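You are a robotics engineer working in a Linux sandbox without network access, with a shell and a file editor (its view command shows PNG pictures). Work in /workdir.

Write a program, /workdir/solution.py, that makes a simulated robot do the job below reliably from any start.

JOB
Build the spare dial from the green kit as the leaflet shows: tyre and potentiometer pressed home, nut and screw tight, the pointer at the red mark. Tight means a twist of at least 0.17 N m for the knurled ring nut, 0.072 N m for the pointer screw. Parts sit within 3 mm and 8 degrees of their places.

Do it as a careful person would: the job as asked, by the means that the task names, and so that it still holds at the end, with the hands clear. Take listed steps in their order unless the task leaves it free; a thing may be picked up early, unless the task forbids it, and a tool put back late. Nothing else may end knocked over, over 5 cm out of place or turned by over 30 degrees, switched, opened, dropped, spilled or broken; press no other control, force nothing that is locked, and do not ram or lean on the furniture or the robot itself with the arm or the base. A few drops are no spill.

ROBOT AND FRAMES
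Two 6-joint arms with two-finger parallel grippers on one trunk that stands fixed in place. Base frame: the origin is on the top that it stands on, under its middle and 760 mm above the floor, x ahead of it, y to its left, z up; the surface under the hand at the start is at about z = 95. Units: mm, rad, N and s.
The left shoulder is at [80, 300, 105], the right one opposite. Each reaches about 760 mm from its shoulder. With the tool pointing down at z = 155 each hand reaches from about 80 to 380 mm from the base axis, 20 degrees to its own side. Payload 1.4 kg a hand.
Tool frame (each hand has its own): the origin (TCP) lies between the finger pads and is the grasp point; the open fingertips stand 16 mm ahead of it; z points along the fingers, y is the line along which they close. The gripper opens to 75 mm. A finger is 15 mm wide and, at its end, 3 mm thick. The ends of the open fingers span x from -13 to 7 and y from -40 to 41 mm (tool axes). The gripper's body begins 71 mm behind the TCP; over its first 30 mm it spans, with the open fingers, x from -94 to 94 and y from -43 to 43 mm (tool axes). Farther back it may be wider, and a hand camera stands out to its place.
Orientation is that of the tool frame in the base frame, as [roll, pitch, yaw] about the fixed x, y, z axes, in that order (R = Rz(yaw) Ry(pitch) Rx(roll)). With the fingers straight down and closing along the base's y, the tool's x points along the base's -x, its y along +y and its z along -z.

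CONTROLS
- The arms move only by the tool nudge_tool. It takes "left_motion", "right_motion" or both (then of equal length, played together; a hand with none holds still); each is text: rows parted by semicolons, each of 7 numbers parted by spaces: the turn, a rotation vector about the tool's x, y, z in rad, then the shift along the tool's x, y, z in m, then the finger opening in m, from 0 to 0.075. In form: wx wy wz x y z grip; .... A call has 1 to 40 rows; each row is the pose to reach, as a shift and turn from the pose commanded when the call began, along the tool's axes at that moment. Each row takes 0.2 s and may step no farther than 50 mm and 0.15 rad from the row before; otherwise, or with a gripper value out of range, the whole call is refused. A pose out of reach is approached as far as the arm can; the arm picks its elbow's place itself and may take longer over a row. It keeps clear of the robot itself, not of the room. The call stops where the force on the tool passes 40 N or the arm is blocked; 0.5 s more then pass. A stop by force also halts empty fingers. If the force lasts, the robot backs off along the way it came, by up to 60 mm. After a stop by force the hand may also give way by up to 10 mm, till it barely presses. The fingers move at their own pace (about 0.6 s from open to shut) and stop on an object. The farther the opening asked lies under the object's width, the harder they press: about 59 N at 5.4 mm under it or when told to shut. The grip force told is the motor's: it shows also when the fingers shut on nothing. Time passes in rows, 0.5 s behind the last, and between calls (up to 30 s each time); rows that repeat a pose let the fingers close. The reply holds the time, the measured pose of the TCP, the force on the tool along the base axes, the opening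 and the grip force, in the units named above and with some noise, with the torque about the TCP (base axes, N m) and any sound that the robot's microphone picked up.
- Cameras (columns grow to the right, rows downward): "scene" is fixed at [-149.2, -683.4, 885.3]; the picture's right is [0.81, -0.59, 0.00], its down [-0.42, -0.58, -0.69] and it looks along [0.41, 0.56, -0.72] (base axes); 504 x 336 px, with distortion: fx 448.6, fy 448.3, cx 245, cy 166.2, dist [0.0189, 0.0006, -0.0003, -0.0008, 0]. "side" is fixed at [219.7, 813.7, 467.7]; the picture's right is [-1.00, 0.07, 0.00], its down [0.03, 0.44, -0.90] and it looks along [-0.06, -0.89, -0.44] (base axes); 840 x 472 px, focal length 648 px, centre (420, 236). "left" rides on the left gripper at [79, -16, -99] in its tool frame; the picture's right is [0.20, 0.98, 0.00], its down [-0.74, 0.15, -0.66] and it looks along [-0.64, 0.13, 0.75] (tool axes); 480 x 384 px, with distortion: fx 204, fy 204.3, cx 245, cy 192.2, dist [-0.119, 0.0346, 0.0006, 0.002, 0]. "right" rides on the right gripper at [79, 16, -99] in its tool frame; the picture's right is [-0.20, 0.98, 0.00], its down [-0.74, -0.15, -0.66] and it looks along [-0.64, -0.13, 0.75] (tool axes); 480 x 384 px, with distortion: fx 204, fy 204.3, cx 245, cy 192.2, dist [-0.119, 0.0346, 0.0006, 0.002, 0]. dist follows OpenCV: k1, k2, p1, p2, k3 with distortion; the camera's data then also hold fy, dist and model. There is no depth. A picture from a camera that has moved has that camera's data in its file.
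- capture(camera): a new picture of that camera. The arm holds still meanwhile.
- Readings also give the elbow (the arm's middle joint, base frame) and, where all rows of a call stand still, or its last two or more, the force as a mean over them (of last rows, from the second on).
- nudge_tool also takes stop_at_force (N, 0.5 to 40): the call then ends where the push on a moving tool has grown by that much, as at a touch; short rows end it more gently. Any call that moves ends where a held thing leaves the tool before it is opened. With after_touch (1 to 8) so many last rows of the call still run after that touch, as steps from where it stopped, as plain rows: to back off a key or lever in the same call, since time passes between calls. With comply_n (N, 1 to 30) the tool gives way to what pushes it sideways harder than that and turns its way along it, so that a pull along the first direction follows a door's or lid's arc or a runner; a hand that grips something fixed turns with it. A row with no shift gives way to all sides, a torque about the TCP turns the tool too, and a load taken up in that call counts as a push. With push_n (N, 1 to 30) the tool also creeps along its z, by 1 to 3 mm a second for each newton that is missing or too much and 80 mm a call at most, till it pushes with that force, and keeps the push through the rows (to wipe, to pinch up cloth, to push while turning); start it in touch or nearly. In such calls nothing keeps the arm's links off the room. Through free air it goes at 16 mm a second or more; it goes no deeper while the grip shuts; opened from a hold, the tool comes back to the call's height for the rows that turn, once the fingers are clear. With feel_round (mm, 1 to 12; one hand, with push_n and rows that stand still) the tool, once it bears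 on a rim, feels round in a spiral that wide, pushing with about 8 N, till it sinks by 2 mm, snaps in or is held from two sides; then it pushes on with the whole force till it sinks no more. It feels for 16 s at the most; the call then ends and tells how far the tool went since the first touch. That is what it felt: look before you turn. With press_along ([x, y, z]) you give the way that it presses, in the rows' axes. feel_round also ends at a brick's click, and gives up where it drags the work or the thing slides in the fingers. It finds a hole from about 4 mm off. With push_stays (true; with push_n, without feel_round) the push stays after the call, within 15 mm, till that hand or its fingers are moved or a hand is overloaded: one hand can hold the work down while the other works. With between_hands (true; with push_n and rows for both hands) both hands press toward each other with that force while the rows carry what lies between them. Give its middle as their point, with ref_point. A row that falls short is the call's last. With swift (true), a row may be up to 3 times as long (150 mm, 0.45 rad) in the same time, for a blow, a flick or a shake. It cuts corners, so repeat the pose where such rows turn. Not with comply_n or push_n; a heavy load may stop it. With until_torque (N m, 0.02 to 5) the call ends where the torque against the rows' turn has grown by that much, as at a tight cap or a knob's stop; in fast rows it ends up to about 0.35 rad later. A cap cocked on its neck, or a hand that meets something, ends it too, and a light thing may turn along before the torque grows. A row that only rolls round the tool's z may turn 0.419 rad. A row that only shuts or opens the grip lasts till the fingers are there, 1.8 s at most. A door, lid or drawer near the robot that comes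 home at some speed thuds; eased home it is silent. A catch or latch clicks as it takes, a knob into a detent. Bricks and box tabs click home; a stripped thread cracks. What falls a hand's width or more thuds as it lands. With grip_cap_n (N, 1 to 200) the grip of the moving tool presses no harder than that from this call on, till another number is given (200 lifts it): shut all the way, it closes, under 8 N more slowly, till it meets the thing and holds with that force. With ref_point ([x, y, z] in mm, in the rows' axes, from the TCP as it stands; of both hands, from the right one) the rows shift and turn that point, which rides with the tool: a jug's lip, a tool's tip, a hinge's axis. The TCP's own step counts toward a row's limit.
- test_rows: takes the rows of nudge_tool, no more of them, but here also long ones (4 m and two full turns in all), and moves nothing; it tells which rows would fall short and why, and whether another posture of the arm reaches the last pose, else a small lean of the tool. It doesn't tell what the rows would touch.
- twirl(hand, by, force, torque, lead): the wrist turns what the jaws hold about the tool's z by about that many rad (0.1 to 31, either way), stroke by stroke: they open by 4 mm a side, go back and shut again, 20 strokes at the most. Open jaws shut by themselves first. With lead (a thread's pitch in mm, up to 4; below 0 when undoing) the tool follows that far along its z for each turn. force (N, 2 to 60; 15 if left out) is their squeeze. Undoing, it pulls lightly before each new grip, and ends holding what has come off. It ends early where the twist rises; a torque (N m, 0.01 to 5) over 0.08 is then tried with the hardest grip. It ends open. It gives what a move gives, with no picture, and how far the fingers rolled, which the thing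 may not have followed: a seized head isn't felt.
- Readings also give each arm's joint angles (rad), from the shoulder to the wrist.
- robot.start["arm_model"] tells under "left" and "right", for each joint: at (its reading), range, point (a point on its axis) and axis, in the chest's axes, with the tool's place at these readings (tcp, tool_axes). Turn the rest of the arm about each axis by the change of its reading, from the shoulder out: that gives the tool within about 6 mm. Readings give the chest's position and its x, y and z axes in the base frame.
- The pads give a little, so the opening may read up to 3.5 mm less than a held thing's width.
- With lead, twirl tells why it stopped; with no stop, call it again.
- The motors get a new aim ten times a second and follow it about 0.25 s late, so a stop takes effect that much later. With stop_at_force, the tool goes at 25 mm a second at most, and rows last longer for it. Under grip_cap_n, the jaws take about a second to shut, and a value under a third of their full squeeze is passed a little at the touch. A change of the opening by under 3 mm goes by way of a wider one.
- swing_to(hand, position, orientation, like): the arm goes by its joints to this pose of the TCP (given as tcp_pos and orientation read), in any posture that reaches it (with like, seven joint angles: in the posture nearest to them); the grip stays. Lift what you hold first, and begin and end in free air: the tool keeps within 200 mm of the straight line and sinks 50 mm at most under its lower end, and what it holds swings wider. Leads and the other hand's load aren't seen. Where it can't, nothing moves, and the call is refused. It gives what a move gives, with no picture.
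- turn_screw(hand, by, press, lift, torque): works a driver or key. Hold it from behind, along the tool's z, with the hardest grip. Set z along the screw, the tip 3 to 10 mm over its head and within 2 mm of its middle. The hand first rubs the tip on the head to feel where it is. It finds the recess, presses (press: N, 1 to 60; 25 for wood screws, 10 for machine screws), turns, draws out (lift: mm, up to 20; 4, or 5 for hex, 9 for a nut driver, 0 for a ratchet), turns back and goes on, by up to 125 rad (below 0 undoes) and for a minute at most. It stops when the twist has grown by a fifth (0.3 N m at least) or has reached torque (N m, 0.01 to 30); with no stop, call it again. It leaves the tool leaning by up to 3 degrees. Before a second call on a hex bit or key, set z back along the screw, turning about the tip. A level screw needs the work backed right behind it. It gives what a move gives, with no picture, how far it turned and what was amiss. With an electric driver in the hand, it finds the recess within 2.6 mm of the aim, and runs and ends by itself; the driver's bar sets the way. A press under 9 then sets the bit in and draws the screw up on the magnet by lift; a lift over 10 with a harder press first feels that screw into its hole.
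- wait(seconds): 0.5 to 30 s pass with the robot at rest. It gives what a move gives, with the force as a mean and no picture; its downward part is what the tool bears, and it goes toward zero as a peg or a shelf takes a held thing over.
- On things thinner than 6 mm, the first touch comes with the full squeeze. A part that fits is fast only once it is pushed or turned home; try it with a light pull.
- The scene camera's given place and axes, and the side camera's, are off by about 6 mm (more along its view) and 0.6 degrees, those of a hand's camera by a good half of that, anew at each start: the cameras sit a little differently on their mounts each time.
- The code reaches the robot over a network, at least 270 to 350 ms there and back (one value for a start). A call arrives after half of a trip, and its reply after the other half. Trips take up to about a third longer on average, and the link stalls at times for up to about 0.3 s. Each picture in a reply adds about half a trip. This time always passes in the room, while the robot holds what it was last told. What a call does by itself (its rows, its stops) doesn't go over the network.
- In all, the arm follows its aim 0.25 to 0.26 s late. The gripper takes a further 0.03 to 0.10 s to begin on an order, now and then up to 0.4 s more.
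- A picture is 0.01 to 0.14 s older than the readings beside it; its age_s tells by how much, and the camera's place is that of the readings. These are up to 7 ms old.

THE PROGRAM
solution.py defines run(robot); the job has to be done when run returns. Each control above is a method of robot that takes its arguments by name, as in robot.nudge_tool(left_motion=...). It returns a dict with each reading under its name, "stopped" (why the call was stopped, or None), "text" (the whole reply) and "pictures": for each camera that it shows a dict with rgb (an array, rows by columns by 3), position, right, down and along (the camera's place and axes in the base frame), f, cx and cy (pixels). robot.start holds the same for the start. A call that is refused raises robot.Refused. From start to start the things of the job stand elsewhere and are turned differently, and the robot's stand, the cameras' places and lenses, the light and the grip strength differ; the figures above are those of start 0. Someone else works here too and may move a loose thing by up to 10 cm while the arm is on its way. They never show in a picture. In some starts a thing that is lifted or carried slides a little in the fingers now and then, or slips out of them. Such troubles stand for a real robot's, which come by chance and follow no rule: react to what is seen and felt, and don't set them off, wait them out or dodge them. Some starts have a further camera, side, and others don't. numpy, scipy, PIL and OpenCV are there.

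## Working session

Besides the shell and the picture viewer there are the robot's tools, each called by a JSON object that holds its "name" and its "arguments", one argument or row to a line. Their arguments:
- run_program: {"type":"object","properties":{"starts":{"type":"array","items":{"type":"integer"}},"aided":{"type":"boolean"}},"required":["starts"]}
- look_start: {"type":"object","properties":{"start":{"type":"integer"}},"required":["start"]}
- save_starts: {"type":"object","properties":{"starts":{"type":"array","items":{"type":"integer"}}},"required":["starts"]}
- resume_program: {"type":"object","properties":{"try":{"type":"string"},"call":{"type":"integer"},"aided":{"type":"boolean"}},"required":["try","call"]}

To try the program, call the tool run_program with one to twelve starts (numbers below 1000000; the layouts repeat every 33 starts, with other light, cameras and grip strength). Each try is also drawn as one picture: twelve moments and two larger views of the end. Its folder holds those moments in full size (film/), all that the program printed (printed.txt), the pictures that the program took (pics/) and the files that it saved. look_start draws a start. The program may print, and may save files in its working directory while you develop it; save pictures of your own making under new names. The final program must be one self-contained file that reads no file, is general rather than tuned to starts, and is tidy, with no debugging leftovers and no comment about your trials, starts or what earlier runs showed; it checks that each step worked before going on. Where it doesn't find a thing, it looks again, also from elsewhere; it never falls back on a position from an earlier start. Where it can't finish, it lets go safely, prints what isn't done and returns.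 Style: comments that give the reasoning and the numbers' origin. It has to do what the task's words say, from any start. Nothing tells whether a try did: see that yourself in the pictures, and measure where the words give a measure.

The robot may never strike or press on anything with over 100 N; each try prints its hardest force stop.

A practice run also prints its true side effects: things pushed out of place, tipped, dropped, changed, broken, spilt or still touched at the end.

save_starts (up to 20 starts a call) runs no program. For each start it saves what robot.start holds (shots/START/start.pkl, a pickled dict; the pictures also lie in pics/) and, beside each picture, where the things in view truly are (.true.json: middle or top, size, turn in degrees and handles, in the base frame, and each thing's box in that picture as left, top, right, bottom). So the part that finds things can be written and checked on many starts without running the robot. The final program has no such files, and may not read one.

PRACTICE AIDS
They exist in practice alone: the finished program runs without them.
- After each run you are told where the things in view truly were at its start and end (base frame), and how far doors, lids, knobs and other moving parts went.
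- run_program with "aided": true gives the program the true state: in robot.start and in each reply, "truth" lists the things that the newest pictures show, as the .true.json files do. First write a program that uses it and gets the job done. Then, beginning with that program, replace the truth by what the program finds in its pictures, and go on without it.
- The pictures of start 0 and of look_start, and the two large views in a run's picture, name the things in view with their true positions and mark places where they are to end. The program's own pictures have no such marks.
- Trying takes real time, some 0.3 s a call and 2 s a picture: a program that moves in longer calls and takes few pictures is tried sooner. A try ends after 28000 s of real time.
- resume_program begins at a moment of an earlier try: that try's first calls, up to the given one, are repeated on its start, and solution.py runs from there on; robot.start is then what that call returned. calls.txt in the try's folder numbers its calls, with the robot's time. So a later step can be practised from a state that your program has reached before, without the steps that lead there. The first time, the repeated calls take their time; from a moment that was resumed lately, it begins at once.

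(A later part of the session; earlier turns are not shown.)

```bash
cd /workdir && cat src/e_see.py src/f_cell.py
```

```text
# ---------------------------------------------------------------------------- seeing the parts

COLOURS = ['yellow', 'blue', 'red', 'green', 'dark', 'white']
# The board as the backdrop of the parts, set a little low so that it never hides their lower rims.
BACKDROP = Part('board', [box(*BOARD, 0, BOARD_TOP - 3, 'green')] + FITTINGS[1:], T=np.eye(4))
FAR = 420       # mm from the camera; beyond, a nut has too few pixels to be told from a pointer


def tints(c):
    """How much of each of the COLOURS a pixel has, so scaled that a step of 1 is beyond doubt."""
    R, G, B = np.moveaxis(c, -1, 0)
    total = R + G + B + 15
    light = np.log(total)
    return np.stack([(R + G - 2 * B) / total / 0.1, (B - G) / total / 0.05, (R - G) / total / 0.04,
                     (G - R) / total / 0.05, -light / 0.2, light / 0.08], -1)


def colour_cast(view):
    """The tints of grey in this picture: nearly all that is not green in it is grey."""
    c = view.img[::6, ::6].reshape(-1, 3)
    return np.median(tints(c[greenness(c) <= np.percentile(greenness(c), 40)]), 0)


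def first_hits(eye, P, part, T, others):
    """For rays from eye through P, in the frame of the part at T: at which multiple of its length
    each first meets a solid, and that solid's colour as a row of flags."""
    scene = [(solid, np.eye(4)) for solid in part.solids]
    for other in others:
        A = inv(other.T) @ T
        scene += [(solid, A) for solid in other.solids]
    hits = np.array([s.entry(apply(A, eye), (P - eye) @ A[:3, :3].T) for s, A in scene])
    hits[hits < 0] = np.inf
    palette = np.array([[solid.colour == c for c in COLOURS] for solid, _ in scene], float)
    return hits.min(0), palette[hits.argmin(0)] * np.isfinite(hits.min(0))[:, None]


class Outline:
    """The edges of a part at the pose T that a view shows, with the colours due on their sides."""

    def __init__(self, view, part, T, others=()):
        eye = apply(inv(T), view.T[:3, 3])
        px = norm(eye) / view.f[0]                      # the size of a pixel there, in mm
        P, D = joined([piece for solid in part.solids for piece in solid.edges(eye, 2.5 * px)])
        side = np.cross(P - eye, D)
        side *= 0.7 * px / (norm(side)[:, None] + 1e-9)
        first, colours = first_hits(eye, np.vstack([P, P - side, P + side]), part, T, others)
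        _, before, behind = colours.reshape(3, len(P), -1)
        uv, n = across(view, apply(T, P), D @ T[:3, :3].T)
        clear = first[:len(P)] > 1 - 0.4 / norm(eye)    # nothing lies before the edge
        k = clear & view.shows(uv - n) & view.shows(uv + n)
        self.view, self.P, self.D, self.due = view, P[k], D[k], (before - behind)[k]
        self.due /= np.maximum(np.abs(self.due).sum(1, keepdims=True), 1)
        self.coloured = self.due.any(1)
        self.in_sight = k.sum() / max(clear.sum(), 0.3 * len(P))

    def pixels(self, T):
        return across(self.view, apply(T, self.P), self.D @ T[:3, :3].T)

    def agrees(self, before, behind):
        """For colours of shape (edge points, any, 3): whether they step as they should."""
        step = ((tints(before) - tints(behind)) * self.due[:, None]).sum(-1)
        return ~self.coloured[:, None] | (step > 1)

    def marks(self, T, reach):
        """Edge points, and the pixels and normals of the edges found next to them."""
        uv, n = self.pixels(T)
        offset, strength = find_edges(self.view, uv, n, reach, self.agrees)
        uv = uv + offset[:, None] * n
        k = (strength > 0) & self.view.shows(uv)
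        return self.P[k], uv[k], n[k]

    def scores(self, T, shifts):
        """How well the picture bears the outline out when that is shifted by so many px: 0 to 1."""
        uv, n = self.pixels(T)
        before, behind = (self.view.colours((uv + 1.3 * s * n)[:, None] + shifts) for s in (-1, 1))
        strength = norm(before - behind) / (norm(before + behind) / 2 + 25)
        weight = np.where(self.coloured, 1, 0.4)
        return weight @ (np.minimum(strength / 0.15, 1) * self.agrees(before, behind)) / weight.sum()


def fit_part(views, part, T, cov, others=(), reaches=(3, 2), start=None):
    """The part's pose from its edges and a prior, and the share of its edges that were found."""
    outlines = []

    def measure(T, reach):
        outlines[:] = [o for o in (Outline(v, part, T, others) for v in views) if len(o.P)]
        marks = [(o.view, *o.marks(T, reach)) for o in outlines]

        def errors(T):
            return np.concatenate([[]] + [((view.project(apply(T, P)) - uv) * n).sum(1)
                                          for view, P, uv, n in marks])
        return errors, 0.9

    T, _, errors = fit_pose(T, cov, measure, reaches, start)
    return T, (np.abs(errors) < 0.8).sum() / max(sum(len(o.P) for o in outlines), 20)


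def slide_search(view, part, guesses, span, others=()):
    """The guesses, each slid level by up to span mm to where it fits best; the best first."""
    found = []
    for T in guesses:
        outline = Outline(view, part, T, others)
        if outline.in_sight > 0.4 and len(outline.P) > 10:
            middle = apply(T, outline.P.mean(0))
            step = 1.4 * norm(middle - view.T[:3, 3]) / view.f[0]
            r = np.arange(-(span // step), span // step + 1) * step
            ways = np.array([(x, y, 0) for x in r for y in r if np.hypot(x, y) <= span])
            scores = outline.scores(T, view.project(middle + ways) - view.project(middle))
            found.append((scores.max(), shifted(T, ways[scores.argmax()])))
    return [T for _, T in sorted(found, key=lambda f: -f[0])]


def likeness(view, part, T, others=()):
    """How well the part's colours lie where the pose T has them, and not round it: up to 1."""
    eye, hull = apply(inv(T), view.T[:3, 3]), part.hull
    middle = (hull.min(0) + hull.max(0)) / 2
    axes = view.T[:3, :2].T @ T[:3, :3]                 # the picture's, in the part's frame
    ray = (middle - eye) / norm(middle - eye)
    axes = np.linalg.qr((axes - np.outer(axes @ ray, ray)).T)[0].T
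    extent = (hull - middle) @ axes.T
    grid = np.meshgrid(*np.linspace(extent.min(0) - 6, extent.max(0) + 6, 40).T)
    P = middle + np.reshape(grid, (2, -1)).T @ axes
    uv = view.project(apply(T, P))
    k = view.shows(uv, 0)
    if k.sum() < 300:
        return 0.0
    due = first_hits(eye, P[k], part, T, others)[1]
    found = tints(view.colours(uv[k][None])[0]) - colour_cast(view)
    found[:, :2] = np.clip(found[:, :2] - 0.8, 0, 1.5)  # yellow and blue are there or not
    own = [i for i in (0, 1) if part.coloured(COLOURS[i])]
    own = own or [i for i in (3, 4, 5) if (i == 3 or part.coloured(COLOURS[i])) and due[:, i].std() > 0.1]
    fits = [np.mean((due[:, i] - due[:, i].mean()) * found[:, i])
            / (due[:, i].std() * found[:, i].std() + 1e-3) for i in own]
    return max(np.mean(fits or 0.6), 0)


def turned_by_red(views, part, T, others=()):
    """T turned about the part's axis to where its red mark or copper tab shows, and whether it was
    seen. Where the mark is hidden, it counts that it shows nowhere else."""
    mark = part.coloured('red')[0]
    P = np.array([(*p, mark.z1) for p in mark.outline])
    P = np.vstack([(2 * P + P.mean(0)) / 3, (P + np.roll(P, 1, 0) + P.mean(0)) / 3])
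    turns = np.arange(0, 360, 2) * DEG
    P = np.vstack([P @ rot(EZ * turn).T for turn in turns])
    plain = Part(part.name, [solid for solid in part.solids if solid is not mark])
    votes = np.full(len(turns), 1e-3)
    for view in views:
        uv = view.project(apply(T, P))
        seen = view.shows(uv) & (first_hits(apply(inv(T), view.T[:3, 3]), P, plain, T, others)[0] > 1)
        if seen.any():
            c = tints(view.colours(uv[None])[0])
            red = np.minimum(c[:, 2], c[:, 2] + 1 - 0.6 * c[:, 0])      # brass is not red
            red = red - max(np.percentile(red[seen], 70), colour_cast(view)[2])
            votes += (seen * np.clip(red - 0.4, -0.2, 2)).reshape(len(turns), -1).mean(1)
    peak = np.maximum(votes - 0.6 * votes.max(), 0) * (np.cos(turns - turns[votes.argmax()]) > 0.7)
    best = np.angle(peak @ np.exp(1j * turns) + 1e-9 * np.exp(1j * turns[votes.argmax()]))
    return T @ upright((0, 0, 0), best), votes.max()


def stands(T):
    return tilt_of(T) < 6 * DEG


def rested(part, T):
    """T raised or lowered until the part rests on the bench or the board."""
    rims = [np.linspace((*a, z), (*b, z), 5) for solid in part.solids for z in (solid.z0, solid.z1)
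            for a, b in zip(solid.outline, np.roll(solid.outline, 1, 0))]
    P = apply(T, np.vstack(rims + [(0, 0, 0)]))
    return shifted(T, EZ * (floor_under(P) - P[:, 2]).max())


def postures(part, fallen):
    """The ways in which a part may lie: upright, or else propped on an edge or on its side."""
    yaws = np.arange(0, 360, 20)
    if not fallen:
        return [rot(EZ * yaw * DEG) for yaw in (yaws if part.flats else [0])]
    leans = {'pointer': [(tilt, roll) for tilt in (20, 40) for roll in range(0, 360, 45)]
             + [(90, 0), (90, 90), (90, 270), (180, 0)],
             'potentiometer': [(90, 45), (90, 135)], 'screw': [(102, 0)], 'screwdriver': [(100, 0)],
             }.get(part.name, [(15, 0)])
    return [rot(EZ * yaw * DEG) @ rot(EX * tilt * DEG) @ rot(EZ * roll * DEG)
            for yaw in yaws for tilt, roll in leans]


def odd_spots(view, part, others):
    """Pixels where something stands out from bench or board that no known thing explains."""
    known = copy.copy(view)
    known.hidden = view.hidden.copy()
    for other in others:
        for solid in other.solids[other is BACKDROP:]:
            hide(known, apply(other.T, Part('', [solid]).hull), margin=1)
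    cell = 2.0
    grid = np.stack(np.broadcast_arrays(np.arange(-230, 160, cell)[:, None],
                                        np.arange(-400, 380, cell), BOARD_TOP), -1)
    uv = view.project(grid)
    c = view.colours(uv)
    odd = tints(c) - tints(cv2.medianBlur(c.astype(np.uint8), 51).astype(np.float32))
    odd = np.clip((odd[..., 0] if part.coloured('yellow') else norm(odd[..., 3:5])) - 0.8, 0, 3)
    odd = cv2.GaussianBlur((odd * known.shows(uv)).astype(np.float32), (0, 0),
                           part.solids[0].outline[:, 0].max() / 1.5 / cell)
    peaks = np.argwhere((odd == cv2.dilate(odd, np.ones((13, 13)))) & (odd > 0.15))
    peaks = [(i, j) for i, j in peaks if norm(grid[i, j] - view.T[:3, 3]) < FAR]
    return [uv[p] for p in sorted(peaks, key=lambda p: -odd[p])[:5]]


def refit(views, part, T, others, slack=4):
    """Fits a loose part from near T. Returns how well the newest view bears it out, up to 1, and
    the pose. One that stands is kept level and placed by the newest picture alone, so that the
    hand meets it as its own camera sees it."""
    if stands(T):
        cov = spread((slack, slack, 0.2), (0.1, 0.1, 15 if part.flats else 0.1))
        T, share = fit_part(views[-1:], part, upright(T[:3, 3], yaw_of(T)), cov, others)
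    else:
        T, share = fit_part(views, part, T, spread(3, 8), others, (4, 3, 2))
    return np.sqrt(share * likeness(views[-1], part, T, others)), T


def search(view, part, others, fallen):
    """The best match of a part anywhere on the bench in this view, given as by refit."""
    middle = part.hull.mean(0)
    best = (0, None)
    for uv in odd_spots(view, part, others):
        guesses = []
        for R in postures(part, fallen):
            T = pose(view.on_plane(uv, BOARD_TOP), R)
            for _ in range(2):
                at = apply(rested(part, T), middle)
                T = shifted(T, (view.on_plane(uv, at[2]) - at) * (1, 1, 0))
            guesses.append(rested(part, T))
        span = 8 + 0.3 * np.ptp(part.hull[:, 0])
        guesses = slide_search(view, part, guesses, span, others)[:24]
        for T in sorted(guesses, key=lambda T: -likeness(view, part, T, others))[:5 if fallen else 2]:
            for _ in range(2):
                quality, T = refit([view], part, rested(part, T), others)
            if quality > best[0] and abs(rested(part, T)[2, 3] - T[2, 3]) < 4:
                best = (quality, T)
    return best


def see_hold(view, part, hold):
    """The pose of a held part in the tool's frame, which is the view's.

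    A part slides down by its weight or pivots between the pads. The fit is good to 1 mm and so is
    the pose known from gripping, so only a clear change counts. Washer and screw show too little."""
    if part.name in ('washer', 'screw'):
        return hold
    middle = apply(hold, part.grasp_point)
    pivot = np.r_[np.cross(EY, hold[:3, 3] - middle), EY]
    cov = spread((0.15, 0.15, 3), 0.2) + np.outer(pivot, pivot) * (4 * DEG) ** 2
    fits = [fit_part([view], part, hold, cov, (), (4, 3, 2), shifted(hold, z * EZ)) for z in (0, 4, 8)]
    T, share = max(fits, key=lambda fit: fit[1] + 0.08 * (fit is fits[0]))
    slide, turn = norm(apply(T, part.grasp_point) - middle), norm(between(hold, T)[3:])
    return T if share > 0.45 and (slide > 2 or turn > 3.5 * DEG) else hold


# ---------------------------------------------------------------------------- room to move

# What stands round the board, in the kit's frame; triangulated from hand-camera pictures.
FLOOR = [box(-400, 600, -900, 325, -50, 0), box(*BOARD, 0, BOARD_TOP)]
FURNITURE = [box(-12, 330, -1100, -299, 78, 96), Round(18, 0, 80, at=(12, -325)),   # shelf, its leg
             box(5, 330, -1100, -400, 96, 125),                     # switch and wiring on the shelf
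             box(130, 240, -370, -295, 96, 215),                    # battery
             box(200, 700, 400, 900, -200, 260)]                    # cabinet
FURNITURE += [box(130 + 0.78 * z, 400, -145, 275, z, z + 20) for z in range(0, 300, 20)]   # leaflet
RED_LEAD = np.vstack([line(a, b, 10, 0)[0] for a, b in (
    ((23, -400, 105), (28, -292, 98)), ((28, -292, 98), (64, -271, 89)),
    ((64, -271, 89), (112, -251, 107)), ((112, -251, 107), (140, -258, 160)),
    ((140, -258, 160), (150, -300, 205)))])

# The hand as balls (x, y, z, radius): one finger, with y from half the opening, and the rest.
FINGER_BALLS = np.array([(x, y, z, r) for xs, y, z, r in (
    ((5, 0, -5), 1.4, 14, 1.8), ((5, -2, -10), 2, 8, 2.6), ((4, -6, -16), 2.8, 0, 3.4),
    ((3, -10, -24), 3.8, -11, 4.6), ((0, -18, -37), 8, -30, 9), ((-4, -30, -58), 12, -52, 13))
    for x in xs])
BODY_BALLS = np.array([(x, y, -86, 20) for x in (-75, -45, -15) for y in (-34, 0, 34)]
                      + [(30, 0, -112, 20), (-44, 0, -130, 36), (*WRIST, 48)])


def balls_of(hand, q, opening, load=True):
    """The arm at the readings q as balls in the kit's frame: the hand's, then the links'."""
    T = hand.true_pose(q)
    read, points, axes = hand.chain.forward(q)
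    fingers = [(FINGER_BALLS + (0, opening / 2, 0, 0)) * (1, sign, 1, 1) for sign in (-1, 1)]
    own = np.vstack(fingers + [BODY_BALLS, (*hand.lens[:3, 3], 22)])
    own[:, :3] = apply(T, own[:, :3])
    if hand.held and load:
        P = apply(T @ hand.hold, hand.held.hull)
        own = np.vstack([own, np.c_[P, np.zeros(len(P))]])
    links = np.vstack([np.linspace(points[0] - (0, 0, 30), points[1], 2),      # base
                       np.linspace(points[1], points[2], 7)[1:],               # upper arm
                       np.linspace(points[2], points[3], 7)[1:], points[4]])   # forearm, wrist motor
    links = np.vstack([apply(hand.base, links[:8]), apply(T @ inv(read), links[8:])])
    return own, np.c_[links, np.full(len(links), 42.0)]


def gap(a, b):
    """The least distance between two sets of balls."""
    return (norm(a[:, None, :3] - b[:, :3]) - a[:, 3:] - b[:, 3]).min()


class Cell:
    """Both arms and what they must keep clear of."""

    def __init__(self, robot, kit):
        self.robot = robot
        self.hands = [Hand(robot, side, kit) for side in ('left', 'right')]
        self.parts = kit_parts()            # those not yet mounted, and the driver
        self.dial = Part('dial', list(FOOT), T=np.eye(4))
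        self.mast = [Round(50, 0, 700, at=inv(kit)[:2, 3])]     # the robot's own camera mast
        for part in self.parts:
            part.T = part.stand and upright(part.stand)

    def other(self, hand):
        return self.hands[hand is self.hands[0]]

    def things(self, *but):
        return [part for part in self.parts + [self.dial] if part.T is not None and part not in but]

    def clearance(self, P, but=()):
        """How far the points P are from the kit's fittings and parts."""
        return np.min([distance(FITTINGS, P)] + [distance(part.solids, apply(inv(part.T), P))
                                                 for part in self.things(*but)], 0)

    def room(self, hand, qs, opening, but=(), alone=False):
        """For each of the readings qs: the gaps to small things, to the bench and to the rest.

        alone leaves out the hand's load, and all of the other arm but its base."""
        arms = [balls_of(hand, q, opening, not alone) for q in qs]
        balls = np.array([np.vstack([own, links[8:]]) for own, links in arms])
        P, radius = balls[..., :3], balls[..., 3]
        large = np.minimum(distance(FURNITURE + self.mast, P),
                           norm(P[..., None, :] - RED_LEAD).min(-1) - 4)
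        large = (large - radius).min(1)
        other = self.other(hand)
        others = np.vstack(balls_of(other, other.q, other.width))
        for i, (own, links) in enumerate(arms):
            large[i] = min(large[i], gap(own, links[:6]),
                           gap(balls[i], others[-15:-13] if alone else others) - 15)
        return np.c_[(self.clearance(P, but) - radius).min(1),
                     (distance(FLOOR, P) - radius).min(1), large]

    def rate(self, hand, T, way, opening, but=()):
        """How well the hand can come to the pose T from way (a vector) off: 0 for not at all, to 1."""
        q = hand.reading_for(T)
        off = None if q is None else hand.reading_for(shifted(T, way), q)
        if off is None:
            return 0.0
        small, floor, large = self.room(hand, [q, (q + off) / 2, off], opening, but, True).min(0)
        leeway = min(hand.chain.leeway(q), hand.chain.leeway(off))
        # Full marks from 8 mm to small things, 24 mm to furniture and 0.25 rad to the joints' ends.
        return np.clip([(small - 0.5) / 7.5, (large - 6) / 18, (leeway - 0.03) / 0.22, 99 * floor],
                       0, 1).prod()

    def route(self, hand, goal, opening):
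        """Joint readings to pass through on the way to goal, with a finger's breadth of room."""
        ends = self.room(hand, [hand.q, goal], opening)
        wanted = np.array([14, 14, 18.0])

        def free(a, b):
            qs = joint_steps(hand, a, b, 12)
            tips = np.array([hand.true_pose(q)[:3, 3] for q in [hand.q, goal] + qs])
            # Next to its ends the way may be as tight as they are.
            near = ends - 2 + 0.15 * norm(tips[2:, None] - tips[:2])[..., None]
            return (self.room(hand, qs, opening) >= np.minimum(wanted, near.min(1))).all()

        if free(hand.q, goal):
            return [goal]
        leave, come = ([q for q in self.exits(hand, end) if free(end, q)] for end in (hand.q, goal))
        middle = hand.true_pose((hand.q + goal) / 2)
        detours = [hand.reading_for(pointing_down((x, y, z), heading_of(middle), pitch * DEG))
                   for z, pitch in ((130, 0), (180, 20)) for x in (-30, -100)
                   for y in middle[1, 3] + np.array([0, -80, 80])]
        length = lambda way: np.abs(np.diff([hand.q] + way, axis=0)).max(1).sum()
        for vias in ([[]], [[q] for q in detours if q is not None]):
            ways = [[a] + via + [b, goal] for a in leave for b in come for via in vias]
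            for way in sorted(ways, key=length)[:60]:
                if all(free(a, b) for a, b in zip(way[:-2], way[1:-1])):
                    return way
        raise Trouble(f'the {hand.side} hand finds no free way')

    def exits(self, hand, q):
        """Readings over the pose of q, behind it, and toward the dial, where nothing hangs over."""
        T = hand.true_pose(q)
        out, ways = level(hand.bearing(T[:3, 3])), []
        # The wrist's range ends at a height of 160 mm unless the tool leans outward.
        for z, back, lean in ((75, 0, 0), (105, 0, 0), (135, 0, 0), (135, 50, 0), (165, 10, 15),
                              (195, 30, 25)):
            if z > T[2, 3] + 10:
                ways.append(np.r_[(z - T[2, 3]) * EZ - back * out, np.cross(out, EZ) * lean * DEG])
        inward = -level(np.arctan2(T[1, 3], T[0, 3]))
        if norm(T[:2, 3]) > 180:
            ways += [np.r_[way, 0, 0, 0] for way in (-50 * T[:3, 2], 50 * inward, 70 * inward + 30 * EZ)]
        found = [hand.reading_for(moved(T, way), q) for way in ways]
        return [q] + [other for other in found if other is not None]

    def travel(self, hand, T, opening=OPEN):
        """Takes the hand to the true pose T round all obstacles, and empty fingers to opening."""
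        goal = hand.reading_for(T)
        if goal is None:
            raise Trouble(f'the {hand.side} hand cannot reach a place')
        opening = hand.opening if hand.held else opening
        width = hand.width if hand.held else max(hand.width, opening)
        aims, at = [], hand.q
        for q in self.route(hand, goal, width):
            if q is not at:
                aims += [hand.chain.forward(s)[0] for s in joint_steps(hand, at, q, 38)]
                aims.append(aims[-1])       # lest the arm, which trails, cut the corner
                at = q
        aims.pop()
        # The fingers change late, when nothing that they have let go of is between them any more.
        openings = [hand.opening] * (len(aims) - 4) + [opening] * min(4, len(aims))
        for k in range(0, len(aims), 40):
            if hand.send(aims[k:k + 40], openings[k:k + 40]):
                raise Trouble(f'the {hand.side} hand was stopped on its way')
        hand.trim()

    def park(self, hand):
        """Takes the hand out to its own side, where it is in nobody's way or light."""
        side = 1 if hand.side == 'left' else -1
        T = pointing_down(hand.shoulder * (1, 1, 0) + (140, side * 170, 150), side * 50 * DEG)
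        if norm(hand.tool[:3, 3] - T[:3, 3]) > 40:
            self.travel(hand, T)

    def make_way(self, hand):
        """Parks the other hand, so that this one has the board to itself."""
        self.park(self.other(hand))


def joint_steps(hand, a, b, step):
    """Readings from a to b, so close that the tool goes about step mm, or 0.125 rad, at most."""
    poses = [hand.chain.forward(q)[0] for q in np.linspace(a, b, 5)]
    ways = np.array([between(A, B) for A, B in zip(poses, poses[1:])])
    count = int(4 * max(norm(ways[:, :3]).max() / step, norm(ways[:, 3:]).max() / 0.125)) + 1
    return list(np.linspace(a, b, count + 1)[1:])
```

```bash
cd /workdir && cat src/g_find.py src/h_handle.py src/i_job.py
```

```text
# ---------------------------------------------------------------------------- looking round

# Tool poses (place, heading, pitch) whose pictures together show the board and the bench round it.
SURVEY = [((-60, -190, 175), 40, 10), ((-20, -140, 110), 60, 0),
          ((20, 100, 185), -20, 15), ((0, 40, 130), -30, 0)]
# Plain shapes first: what is found no longer misleads the search for the rest.
LOOSE = ['tyre', 'nut', 'potentiometer', 'pointer']


class Scout(Cell):
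    """Keeps track of where the parts are."""

    def __init__(self, robot, kit):
        super().__init__(robot, kit)
        self.view = None        # the newest picture

    def look(self, hand):
        """A picture in which the board is found, and with it the hand's true pose."""
        self.view = hand.look()
        if not self.view.located:
            hand.doubt()
            self.view = hand.look()
        return self.view

    def look_from(self, hand, T):
        """The view from the tool pose T; None if the hand cannot get there."""
        if hand.held or self.rate(hand, T, 0 * EZ, OPEN) == 0:
            return None
        try:
            self.make_way(hand)
            self.travel(hand, T)
        except Trouble as trouble:
            print(f'{trouble}; looking from elsewhere')
            return None
        return self.look(hand)

    def nearer_first(self, p):
        return sorted(self.hands, key=lambda hand: norm(hand.shoulder[:2] - p[:2]))

    def survey_views(self):
        for place, heading, pitch in SURVEY:
            for hand in self.nearer_first(np.array(place)):
                view = self.look_from(hand, pointing_down(place, heading * DEG, pitch * DEG))
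                if view is not None:
                    yield view
                    break

    def views_round(self, p):
        """Pictures of the place p from three sides, then of the whole bench, then of its rim."""
        rim = [(x, y) for x in (-110, 60) for y in (-240, -80, 80, 240)]
        places = [p] + sorted(np.array(rim, float), key=lambda other: norm(other - p[:2]))
        for place in places:
            for turn in (0, 70, -70) if place is p else (0,):
                tries = [(hand, back) for hand in self.nearer_first(place) for back in (30, -20, 80)]
                for hand, back in tries:
                    heading = hand.bearing(place) + turn * DEG
                    T = pointing_down((*place[:2], 135) - back * level(heading), heading)
                    view = self.look_from(hand, T)
                    if view is not None:
                        yield view
                        break
            if place is p:
                yield from self.survey_views()

    def backdrop(self, part):
        return [BACKDROP] + self.things(part)

    def confirm(self, part, view):
        """Refines the part's pose from the view, or finds it gone. A view that cannot tell leaves it."""
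        others = self.backdrop(part)
        near = norm(view.T[:3, 3] - part.T[:3, 3]) < 300
        if not (near and view.located and Outline(view, part, part.T, others).in_sight > 0.45):
            return False
        views, T = part.views[-3:] + (view,), part.T
        if part.stand and norm(T[:3, 3] - part.stand) < 4:
            quality, T = refit(views, part, upright(part.stand, yaw_of(T)), others, slack=0.7)
        else:
            turns = np.array([0, -12, 12, -24, 24] if part.flats and stands(T) else [0]) * DEG
            guesses = slide_search(view, part, [T @ upright(0, turn) for turn in turns], 8, others)
            quality, T = max((refit(views, part, guess, others) for guess in [T] + guesses[:2]),
                             key=lambda found: found[0])
        if quality < part.proof:
            part.T, part.views, part.last = None, (), part.T[:3, 3]
            return False
        part.T, part.views = T, views
        return True

    def search(self, part, views):
        """Takes the best match of the part in these views for its pose, if that is good enough."""
        others, best = self.backdrop(part), (part.proof, None, None)
        views = [view for view in views if view.located]
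        for fallen in (False, True):
            for view in views:
                found = [search(view, part, others, fallen)]
                if part.stand and not fallen:
                    found.append(refit([view], part, upright(part.stand), others, slack=0.7))
                # With more freedom a fallen posture matches a little better by chance.
                best = max([best] + [(quality - 0.04 * fallen, T, view) for quality, T in found],
                           key=lambda match: match[0])
            # A part across the board's rim may be propped on it and yet pass for a level one.
            if best[1] is not None and best[0] > part.proof + 0.1 and not on_rim(part, best[1]):
                break
        if best[1] is not None:
            part.T, part.views = best[1], (best[2],)
            for view in views:
                if view is not best[2] and likeness(view, part, part.T, others) > 0.5:
                    part.views = (view,) + part.views

    def orient(self, part):
        """Turns a part with a red mark as its pictures show. Tells whether they leave no doubt."""
        if not part.coloured('red') or not stands(part.T):
            return True
        T, votes = turned_by_red(part.views, part, part.T, self.backdrop(part))
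        if part.flats:          # the flats tell the turn more finely, but for a quarter
            off = wrap(yaw_of(part.T) - yaw_of(T), 90 * DEG)
            T = T @ upright(0, off if abs(off) < 25 * DEG else 0)
        part.T = T
        return votes > 0.3

    def find(self, part):
        """Looks from one place after another until the part is seen, and how it is turned."""
        if part.T is None and self.view is not None:
            self.search(part, [self.view])
        if part.T is not None and self.orient(part):
            return
        place = part.last if part.T is None else part.T[:3, 3]
        for count, view in enumerate(self.views_round(np.zeros(3) if place is None else place)):
            if part.T is not None:
                self.confirm(part, view)
            if part.T is None:
                self.search(part, [view])
            if part.T is not None and (self.orient(part) or count >= 2):
                return
        raise Trouble(f'the {part.name} is nowhere to be seen')

    def survey(self):
        """Lifts both hands from where they start, and finds the parts that lie about."""
        for hand in self.hands:
            # Up, back and leaning outward: the hands start over the leaflet and the wiring.
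            T = hand.tool
            out = level(hand.bearing(T[:3, 3]))
            back = min(100, norm(T[:2, 3] - hand.shoulder[:2]) - 200)
            hand.go(moved(T, np.r_[35 * EZ - back * out, np.cross(out, EZ) * 10 * DEG]))
        views = list(self.survey_views())
        for part in sorted((p for p in self.parts if not p.stand), key=lambda p: LOOSE.index(p.name)):
            self.search(part, views)
        self.view = None


def on_rim(part, T):
    """Whether some of the part lies over the board and some beside it, or nearly so."""
    outside = box(*BOARD, 0, 0).sideways(apply(T, part.hull)[:, :2])
    return outside.min() < 6 and outside.max() > -6


# ---------------------------------------------------------------------------- taking and placing

FAIR = 0.04     # the least rating of a grasp that is taken without a second try at it


def straight_grasps(part):
    """Tool poses in the part's frame that have the fingers along its axis."""
    return [pointing_down((0, 0, part.tips + TIP), heading * DEG)
            for heading in part.flats or range(0, 360, 15)]


def gripped(part, tool):
    """The part's pose in the tool's frame once the pads have squared and centred it."""
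    hold = inv(tool) @ part.T
    heading = np.arctan2(-hold[1, 0], hold[1, 1])       # of the pads, about the part's axis
    if part.flats:
        heading = min(np.array(part.flats) * DEG, key=lambda flat: abs(wrap(flat - heading)))
    normal = hold[:3, :3] @ level(heading + np.pi / 2)
    axis = np.cross(normal, EY)
    R = rot(axis * np.arctan2(norm(axis), normal[1]) / (norm(axis) + 1e-9)) @ hold[:3, :3]
    return pose(apply(hold, part.grasp_point) * (1, 0, 1) - R @ part.grasp_point, R)


def off_the_floor(part, T):
    """The tool pose T, drawn back until the open fingers just clear bench and board."""
    tips = np.array([(x, y * (part.opening / 2 + d), TIP) for x in (-7.5, 7.5) for y in (-1, 1)
                     for d in (-part.opening / 4, 3)])
    P = apply(T, tips)
    return T @ pose((0, 0, min(0, (P[:, 2] - floor_under(P)).min() / -T[2, 2])))


def any_grasps(part):
    """Tool poses that hold the part somehow, each with marks up to 1, the best first."""
    found = []
    for heading in range(0, 360, 15):
        for pitch in (0, 20, -20, 35, -35):
            for roll in (0, 15, -15):
                T = pointing_down(apply(part.T, part.grasp_point), heading * DEG, pitch * DEG)
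                T = T @ pose(R=rot(EX * roll * DEG)) @ pose((0, 0, BITE - TIP))
                raised = off_the_floor(part, T)
                # Shutting turns the part by this much; rolling on its side costs it nothing.
                turn = turn_of(part.T[:3, :3].T @ (T @ gripped(part, T))[:3, :3])
                askew = norm(turn * (1, 1, part.T[2, 2])) / DEG
                marks = (1 - askew / 25) * (1 - abs(pitch) / 100 - abs(roll) / 60)
                if askew < 20 and norm(raised[:3, 3] - T[:3, 3]) < 5:
                    found.append((marks, raised))
    return sorted(found, key=lambda grasp: -grasp[0])


def turns_of(part, T):
    """The poses at T that will do: one for a keyed part, any turn for the others."""
    return [T @ upright(0, yaw * DEG) for yaw in ([0] if part.keyed else range(0, 360, 15))]


class Handler(Scout):
    """Takes parts, turns them in its grip by way of the board, and puts them down."""

    def __init__(self, robot, kit):
        super().__init__(robot, kit)
        self.failed = []        # the grasps (hand, tool pose) tried since something was last taken

    def rate_pick(self, hand, part, T):
        again = sum(other is hand and norm(between(T, tried) / (15, 15, 15, 0.4, 0.4, 0.4)) < 1
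                    for other, tried in self.failed)
        return self.rate(hand, T, -35 * T[:3, 2], part.opening) * 0.2 ** again

    def rate_put(self, hand, part, hold, goal):
        rise = part.entry + 10 - goal[2, 3] if norm(goal[:2, 3]) < 5 else 30
        return self.rate(hand, goal @ inv(hold), rise * EZ, part.opening, (part, self.dial)
                         if norm(goal[:2, 3]) < 5 else (part,))

    def home_of(self, part):
        """Where on the dial the part is to be brought."""
        return self.dial.T @ upright((0, 0, part.entry if part.name == 'screwdriver' else part.home))

    def direct_grasp(self, part):
        """The best (marks, hand, tool pose) that takes the part to the dial in one go."""
        best = (0, None, None)
        for hand in self.hands:
            grasps = straight_grasps(part)
            tools = [off_the_floor(part, part.T @ G) for G in grasps]
            picks = [self.rate_pick(hand, part, T) for T in tools]
            if max(picks) == 0:
                continue
            puts = [self.rate_put(hand, part, inv(G), self.home_of(part)) for G in grasps]
            for T, pick, put in zip(tools, picks, puts):
                # The camera sees most of the board when it looks along it, toward the middle.
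                sight = np.cos(heading_of(T) - np.arctan2(-T[1, 3], 150 - T[0, 3]))
                marks = pick * (put if part.keyed else max(puts)) * (0.85 + 0.15 * sight)
                if marks > best[0]:
                    best = (marks, hand, T)
        return best

    def resting_places(self, part, hand, hold):
        """Poses (marks, pose) in which the hand can stand the part up on the board, nearest first."""
        if part.name in ('screw', 'screwdriver'):       # these stand only where the kit keeps them
            spots = np.array([part.stand], float)
        else:
            spots = np.array([(x, y, BOARD_TOP) for x in range(-45, 86, 20) for y in range(-210, 211, 20)])
            radius = norm(part.hull[:, :2]).max()
            spots = spots[self.clearance(spots + 8 * EZ, [part]) > radius + 16]
            spots = spots[box(*BOARD, 0, 0).sideways(spots[:, :2]) < -radius - 3]
            # The arm is most at ease some 300 mm from its shoulder, and the way should be short.
            effort = np.abs(norm((spots - hand.shoulder)[:, :2]) - 300) + 0.3 * norm(spots)
            spots = spots[np.argsort(effort)][::3][:6]
        for spot in spots:
            for yaw in range(0, 360, 15):
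                goal = upright(spot, yaw * DEG)
                marks = self.rate_put(hand, part, hold, goal)
                if marks > 0:
                    yield marks, goal

    def plan(self, part):
        """The hand and the tool pose with which to take the part."""
        best = self.direct_grasp(part) if stands(part.T) else (0, None, None)
        if best[0] < FAIR:
            options = [(marks * self.rate_pick(hand, part, T), hand, T)
                       for marks, T in any_grasps(part)[:120] for hand in self.hands]
            for marks, hand, T in sorted(options, key=lambda option: -option[0])[:12]:
                if marks > 2 * best[0] and any(put > FAIR for put, _ in
                                               self.resting_places(part, hand, gripped(part, T))):
                    return hand, T
        if best[0] == 0:
            raise Trouble(f'no hand can take the {part.name} where it lies')
        return best[1:]

    def hover(self, part):
        """Brings a hand over the part and sees it there. Returns the hand and its grasp on it."""
        for _ in range(6):
            for other in self.parts:
                if other.T is None or other is part and part.views:
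                    self.find(other)
            hand, T = self.plan(part)
            before, grasp = part.T, inv(part.T) @ T
            self.failed.append((hand, T))
            self.make_way(hand)
            self.travel(hand, T @ pose((0, 0, -35)), part.opening)
            view = self.look(hand)
            for other in self.parts:        # someone may have moved any of them meanwhile
                if other is not part and not other.stand:
                    self.confirm(other, view)
            if not self.confirm(part, view):
                if part.T is not None:
                    part.T, part.views, part.last = None, (), part.T[:3, 3]
            elif self.orient(part):
                change = between(before, part.T)
                if norm(change[:3]) < 6 and norm(change[3:]) < 10 * DEG:
                    return hand, grasp
            self.failed.pop()
        raise Trouble(f'the {part.name} is never found where it was seen')

    def take(self, part):
        """Picks the part up and returns the hand that holds it."""
        hand, grasp = self.hover(part)
        tool = lambda back: off_the_floor(part, part.T @ grasp) @ pose((0, 0, -back))
        hand.go(tool(16))
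        self.confirm(part, self.look(hand))
        if part.T is None:
            raise Trouble(f'the {part.name} is gone from under the hand')
        hand.settle(tool(14), 1.2)
        if hand.go(tool(1), speed=4, stop_at_force=8) and norm(between(hand.tool, tool(0))[:3]) > 4:
            raise Trouble(f'the fingers have met something on the way to the {part.name}')
        self.look(hand)
        hand.settle(tool(0))
        hand.grip(0)
        # Across the corners a square is up to 1.41 times as wide.
        if not 0.8 * part.width < hand.width < part.width * (1.5 if part.flats else 1.1) + 1.5:
            hand.grip(part.opening)
            raise Trouble(f'the fingers have missed the {part.name}')
        hand.held, hand.hold = part, gripped(part, hand.tool)
        part.first = part.T if part.first is None else part.first
        part.T, part.views, self.failed = None, (), []
        # Back the way it came: far enough to clear the posts and the driver's holder.
        hand.back_off(-hand.tool[:3, 2] * (50 if part.name == 'screwdriver' else 28))
        self.look(hand)
        return hand

    def best_goal(self, hand, T):
        """The best (marks, pose) for the held part among those at T that will do."""
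        def marks(goal):
            turn = abs(wrap(heading_of(goal @ inv(hand.hold)) - hand.bearing(T[:3, 3])))
            return self.rate_put(hand, hand.held, hand.hold, goal) * (1 - 0.1 * turn)
        return max(((marks(goal), goal) for goal in turns_of(hand.held, T)), key=lambda g: g[0])

    def bring(self, part):
        """Gets the part into a hand that can take it to the dial. Returns the hand and the goal."""
        hand = next((hand for hand in self.hands if hand.held is part), None)
        for _ in range(4):
            hand = hand or self.take(part)
            marks, goal = self.best_goal(hand, self.home_of(part))
            # Pushing works only with the fingers about along the part's axis.
            if marks > 0 and hand.hold[2, 2] < -np.cos(12 * DEG):
                return hand, goal
            self.stand_up(hand)
            hand = None
        raise Trouble(f'the {part.name} cannot be held the right way')

    def stand_up(self, hand):
        """Puts the held part down upright, where and so turned that it is easily taken to the dial."""
        part, best = hand.held, (0, None)
        options = list(self.resting_places(part, hand, hand.hold))
        for put, goal in sorted(options, key=lambda option: -round(option[0], 1)):
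            if put > best[0]:
                part.T = goal
                best = max(best, (put * max(self.direct_grasp(part)[0], 1e-3), goal), key=lambda b: b[0])
                part.T = None
            if best[0] > 0.5:
                break
        if best[1] is None:
            raise Trouble(f'there is no place to put the {part.name} down')
        self.put_down(hand, best[1])

    def put_down(self, hand, goal):
        part = hand.held
        at = lambda z: shifted(goal, (z - goal[2, 3]) * EZ)
        self.align(hand, at, goal[2, 3] + {'screwdriver': 43, 'screw': 14}.get(part.name, 8))
        self.feed(hand, at, goal[2, 3], 7)
        part.T = upright((*hand.load[:2, 3], goal[2, 3]), yaw_of(hand.load))
        self.let_go(hand)
        self.confirm(part, self.look(hand))

    def align(self, hand, at, height):
        """Carries the held part to the pose at(height), which pictures on the way may correct."""
        self.make_way(hand)
        self.travel(hand, at(height + 6) @ inv(hand.hold))
        for within in (1.0, 0.5):
            self.aim_load(hand, at, height, within)

    def aim_load(self, hand, at, height, within):
        self.see_dial(self.look(hand))
        hand.settle(at(height) @ inv(hand.hold), within, point=hand.hold[:3, 3])

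    def lower(self, hand, T, force):
        """The load toward the pose T at 10 mm a second, until it bears with this force."""
        hand.go(T @ inv(hand.hold), speed=2, stop_at_force=force)

    def feed(self, hand, at, bottom, within):
        """Lowers the held part along at(z) until it bears within so many mm of the height bottom.

        The parts have 0.5 mm of play and the arm lands to 1 mm, so one often bears on a rim. Then it
        feels round there and aims anew by turns; the force grows, in case friction stopped it."""
        for attempt in range(8):
            self.lower(hand, at(bottom - 14), 4 + attempt / 2)
            height = hand.load[2, 3]
            # What keeps bearing a little high has rather slid in the fingers.
            if height < bottom + within or attempt > 2 and height < bottom + 7:
                return
            if attempt % 2 == 0:
                hand.circle()
            else:
                hand.go(at(height + 5) @ inv(hand.hold), speed=3)
                self.aim_load(hand, at, height + 3, 0.4)
        hand.back_off(max(hand.held.entry + 8 - height, 15) * EZ)
        raise Trouble(f'the {hand.held.name} does not go down into its place')

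    def let_go(self, hand):
        part, hand.held = hand.held, None
        hand.grip(part.opening)
        hand.back_off(35 * EZ)

    def see_dial(self, view):
        """The foot has 1 mm of play in its nest, and each push may shift it."""
        if view.located and norm(view.tool[:2, 3]) < 40:
            T, share = fit_part([view], self.dial, np.eye(4), spread((1, 1, 0.01), (0.01, 0.01, 1)),
                                [BACKDROP], start=self.dial.T)
            if share > 0.4:
                self.dial.T = T


# ---------------------------------------------------------------------------- the job

NUT_SEAT = 54       # the nut's underside once it is down on the washer
SWING = 1.7         # rad either way of a stroke on the nut; the wrist's roll ends at 2.06


class Job(Handler):
    """The leaflet's steps."""

    def mount(self, part):
        """Takes the part, puts it in its place on the dial and sees that it sits there."""
        hand, goal = self.bring(part)
        turn = yaw_of(inv(self.dial.T) @ goal)
        at = lambda z: self.dial.T @ upright((0, 0, z), turn)
        self.align(hand, at, part.entry + 3)
        hand.heard = ''
        # The washer tilts between the pads and binds on the bush, but slides on once it is let go.
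        self.feed(hand, at, part.home, {'washer': 9.5, 'screw': 4}.get(part.name, 3))
        if part.press:
            for force in (part.press, 1.6 * part.press):
                hand.go(at(part.home - 55) @ inv(hand.hold), speed=5, stop_at_force=force)
                if 'snap' in hand.heard:
                    break
            else:
                raise Trouble(f'the {part.name} does not snap home')
        self.let_go(hand)
        self.check_seat(hand, part, part.home)
        self.parts.remove(part)
        self.dial.solids += [solid.raised(part.home) for solid in part.solids]

    def check_seat(self, hand, part, height):
        view = self.look(hand)

    def sweep(self, hand, middle, end, step, opening, **options):
        """Sets the fingers to opening and turns the tool about the dial's axis to middle + end."""
        begin = wrap(heading_of(hand.tool) - middle)
        turns = np.linspace(begin, end, int(abs(end - begin) / step) + 2)[1:]
        qs = [hand.reading_for(self.on_nut(middle + turn)) for turn in turns]
        if any(q is None for q in qs):
            raise Trouble(f'the {hand.side} hand cannot turn the nut')
        aims = [hand.aim] * 3 + [hand.chain.forward(q)[0] for q in qs + qs[-1:]]
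        return hand.send(aims, [opening] * len(aims), swift=step > 0.1, **options)

    def on_nut(self, heading):
        """With the tips 3 mm over the washer, the pads meet the nut all the way down its thread."""
        return pointing_down((*self.dial.T[:2, 3], NUT_SEAT + 3 + TIP), heading)

    def tighten_nut(self, nut):
        """Runs the nut down with a light grip, stroke by stroke, then tightens it with the full one."""
        def ease(hand):
            return min(self.rate(hand, self.on_nut(hand.bearing(np.zeros(2)) + turn), 30 * EZ,
                                 nut.opening, [self.dial]) for turn in (-SWING, 0, SWING))
        hand = max(self.nearer_first(np.zeros(2)), key=ease)
        middle = hand.bearing(np.zeros(2))
        self.make_way(hand)
        self.travel(hand, shifted(self.on_nut(middle), 30 * EZ), nut.opening)
        self.see_dial(self.look(hand))
        hand.settle(shifted(self.on_nut(middle), 22 * EZ), 1.2)
        if hand.go(self.on_nut(middle), speed=5, stop_at_force=8):
            raise Trouble('the fingers have met something on the way to the nut')
        for stroke in range(26):        # the thread takes about 13 strokes
            self.sweep(hand, middle, SWING, 0.35, 34)
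            self.see_dial(self.look(hand))
            seated = self.sweep(hand, middle, -SWING, 0.25, nut.width - 1.2, until_torque=0.12)
            if seated:
                self.sweep(hand, middle, 1.0, 0.35, 34)
                hand.settle(self.on_nut(middle + 1.0))
                hand.grip(0)
                if self.sweep(hand, middle, 0, 0.04, 0, until_torque=0.32):
                    break
        else:
            raise Trouble('the nut does not get tight')
        hand.grip(nut.opening)
        hand.back_off(35 * EZ)
        self.dial.solids[-1] = nut.solids[0].raised(NUT_SEAT)
        self.check_seat(hand, nut, NUT_SEAT)

    def tighten_screw(self, driver):
        hand, goal = self.bring(driver)
        turn = yaw_of(inv(self.dial.T) @ goal)
        self.align(hand, lambda z: self.dial.T @ upright((0, 0, z), turn), driver.entry + 5)
        self.drive(hand)

    def drive(self, hand):
        reply = self.robot.turn_screw(hand=hand.side, by=60, press=10, lift=4, torque=0.13)
        hand.note(reply)
        hand.aim = hand.read
        hand.check_load()
        hand.back_off(12 * EZ)
        self.look(hand)

    def put_back(self, driver):
        hand = next(hand for hand in self.hands if hand.held is driver)
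        self.put_down(hand, upright(driver.stand, yaw_of(driver.first)))

    def recover(self):
        """Draws the hands up out of whatever they are at."""
        self.view = None
        for hand in self.hands:
            if hand.tool[2, 3] < 125:
                hand.back_off(-20 * hand.tool[:3, 2])

    def persist(self, step, *args):
        """Tries a step until it works, six times at most."""
        for tries_left in range(5, -1, -1):
            try:
                return step(*args)
            except Trouble as trouble:
                print(f'{trouble}; {tries_left} tries left')
                if not tries_left:
                    raise
            try:
                self.recover()
            except Trouble as trouble:
                print(trouble)

    def steps(self):
        tyre, potentiometer, scale, washer, nut, pointer, screw, driver = self.parts
        return [('press the tyre home', self.mount, tyre),
                ('press the potentiometer home', self.mount, potentiometer),
                ('put the scale on', self.mount, scale), ('put the washer on', self.mount, washer),
                ('put the nut on', self.mount, nut), ('tighten the nut', self.tighten_nut, nut),
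                ('press the pointer on', self.mount, pointer), ('put the screw in', self.mount, screw),
                ('tighten the screw', self.tighten_screw, driver),
                ('put the screwdriver back', self.put_back, driver)]
```

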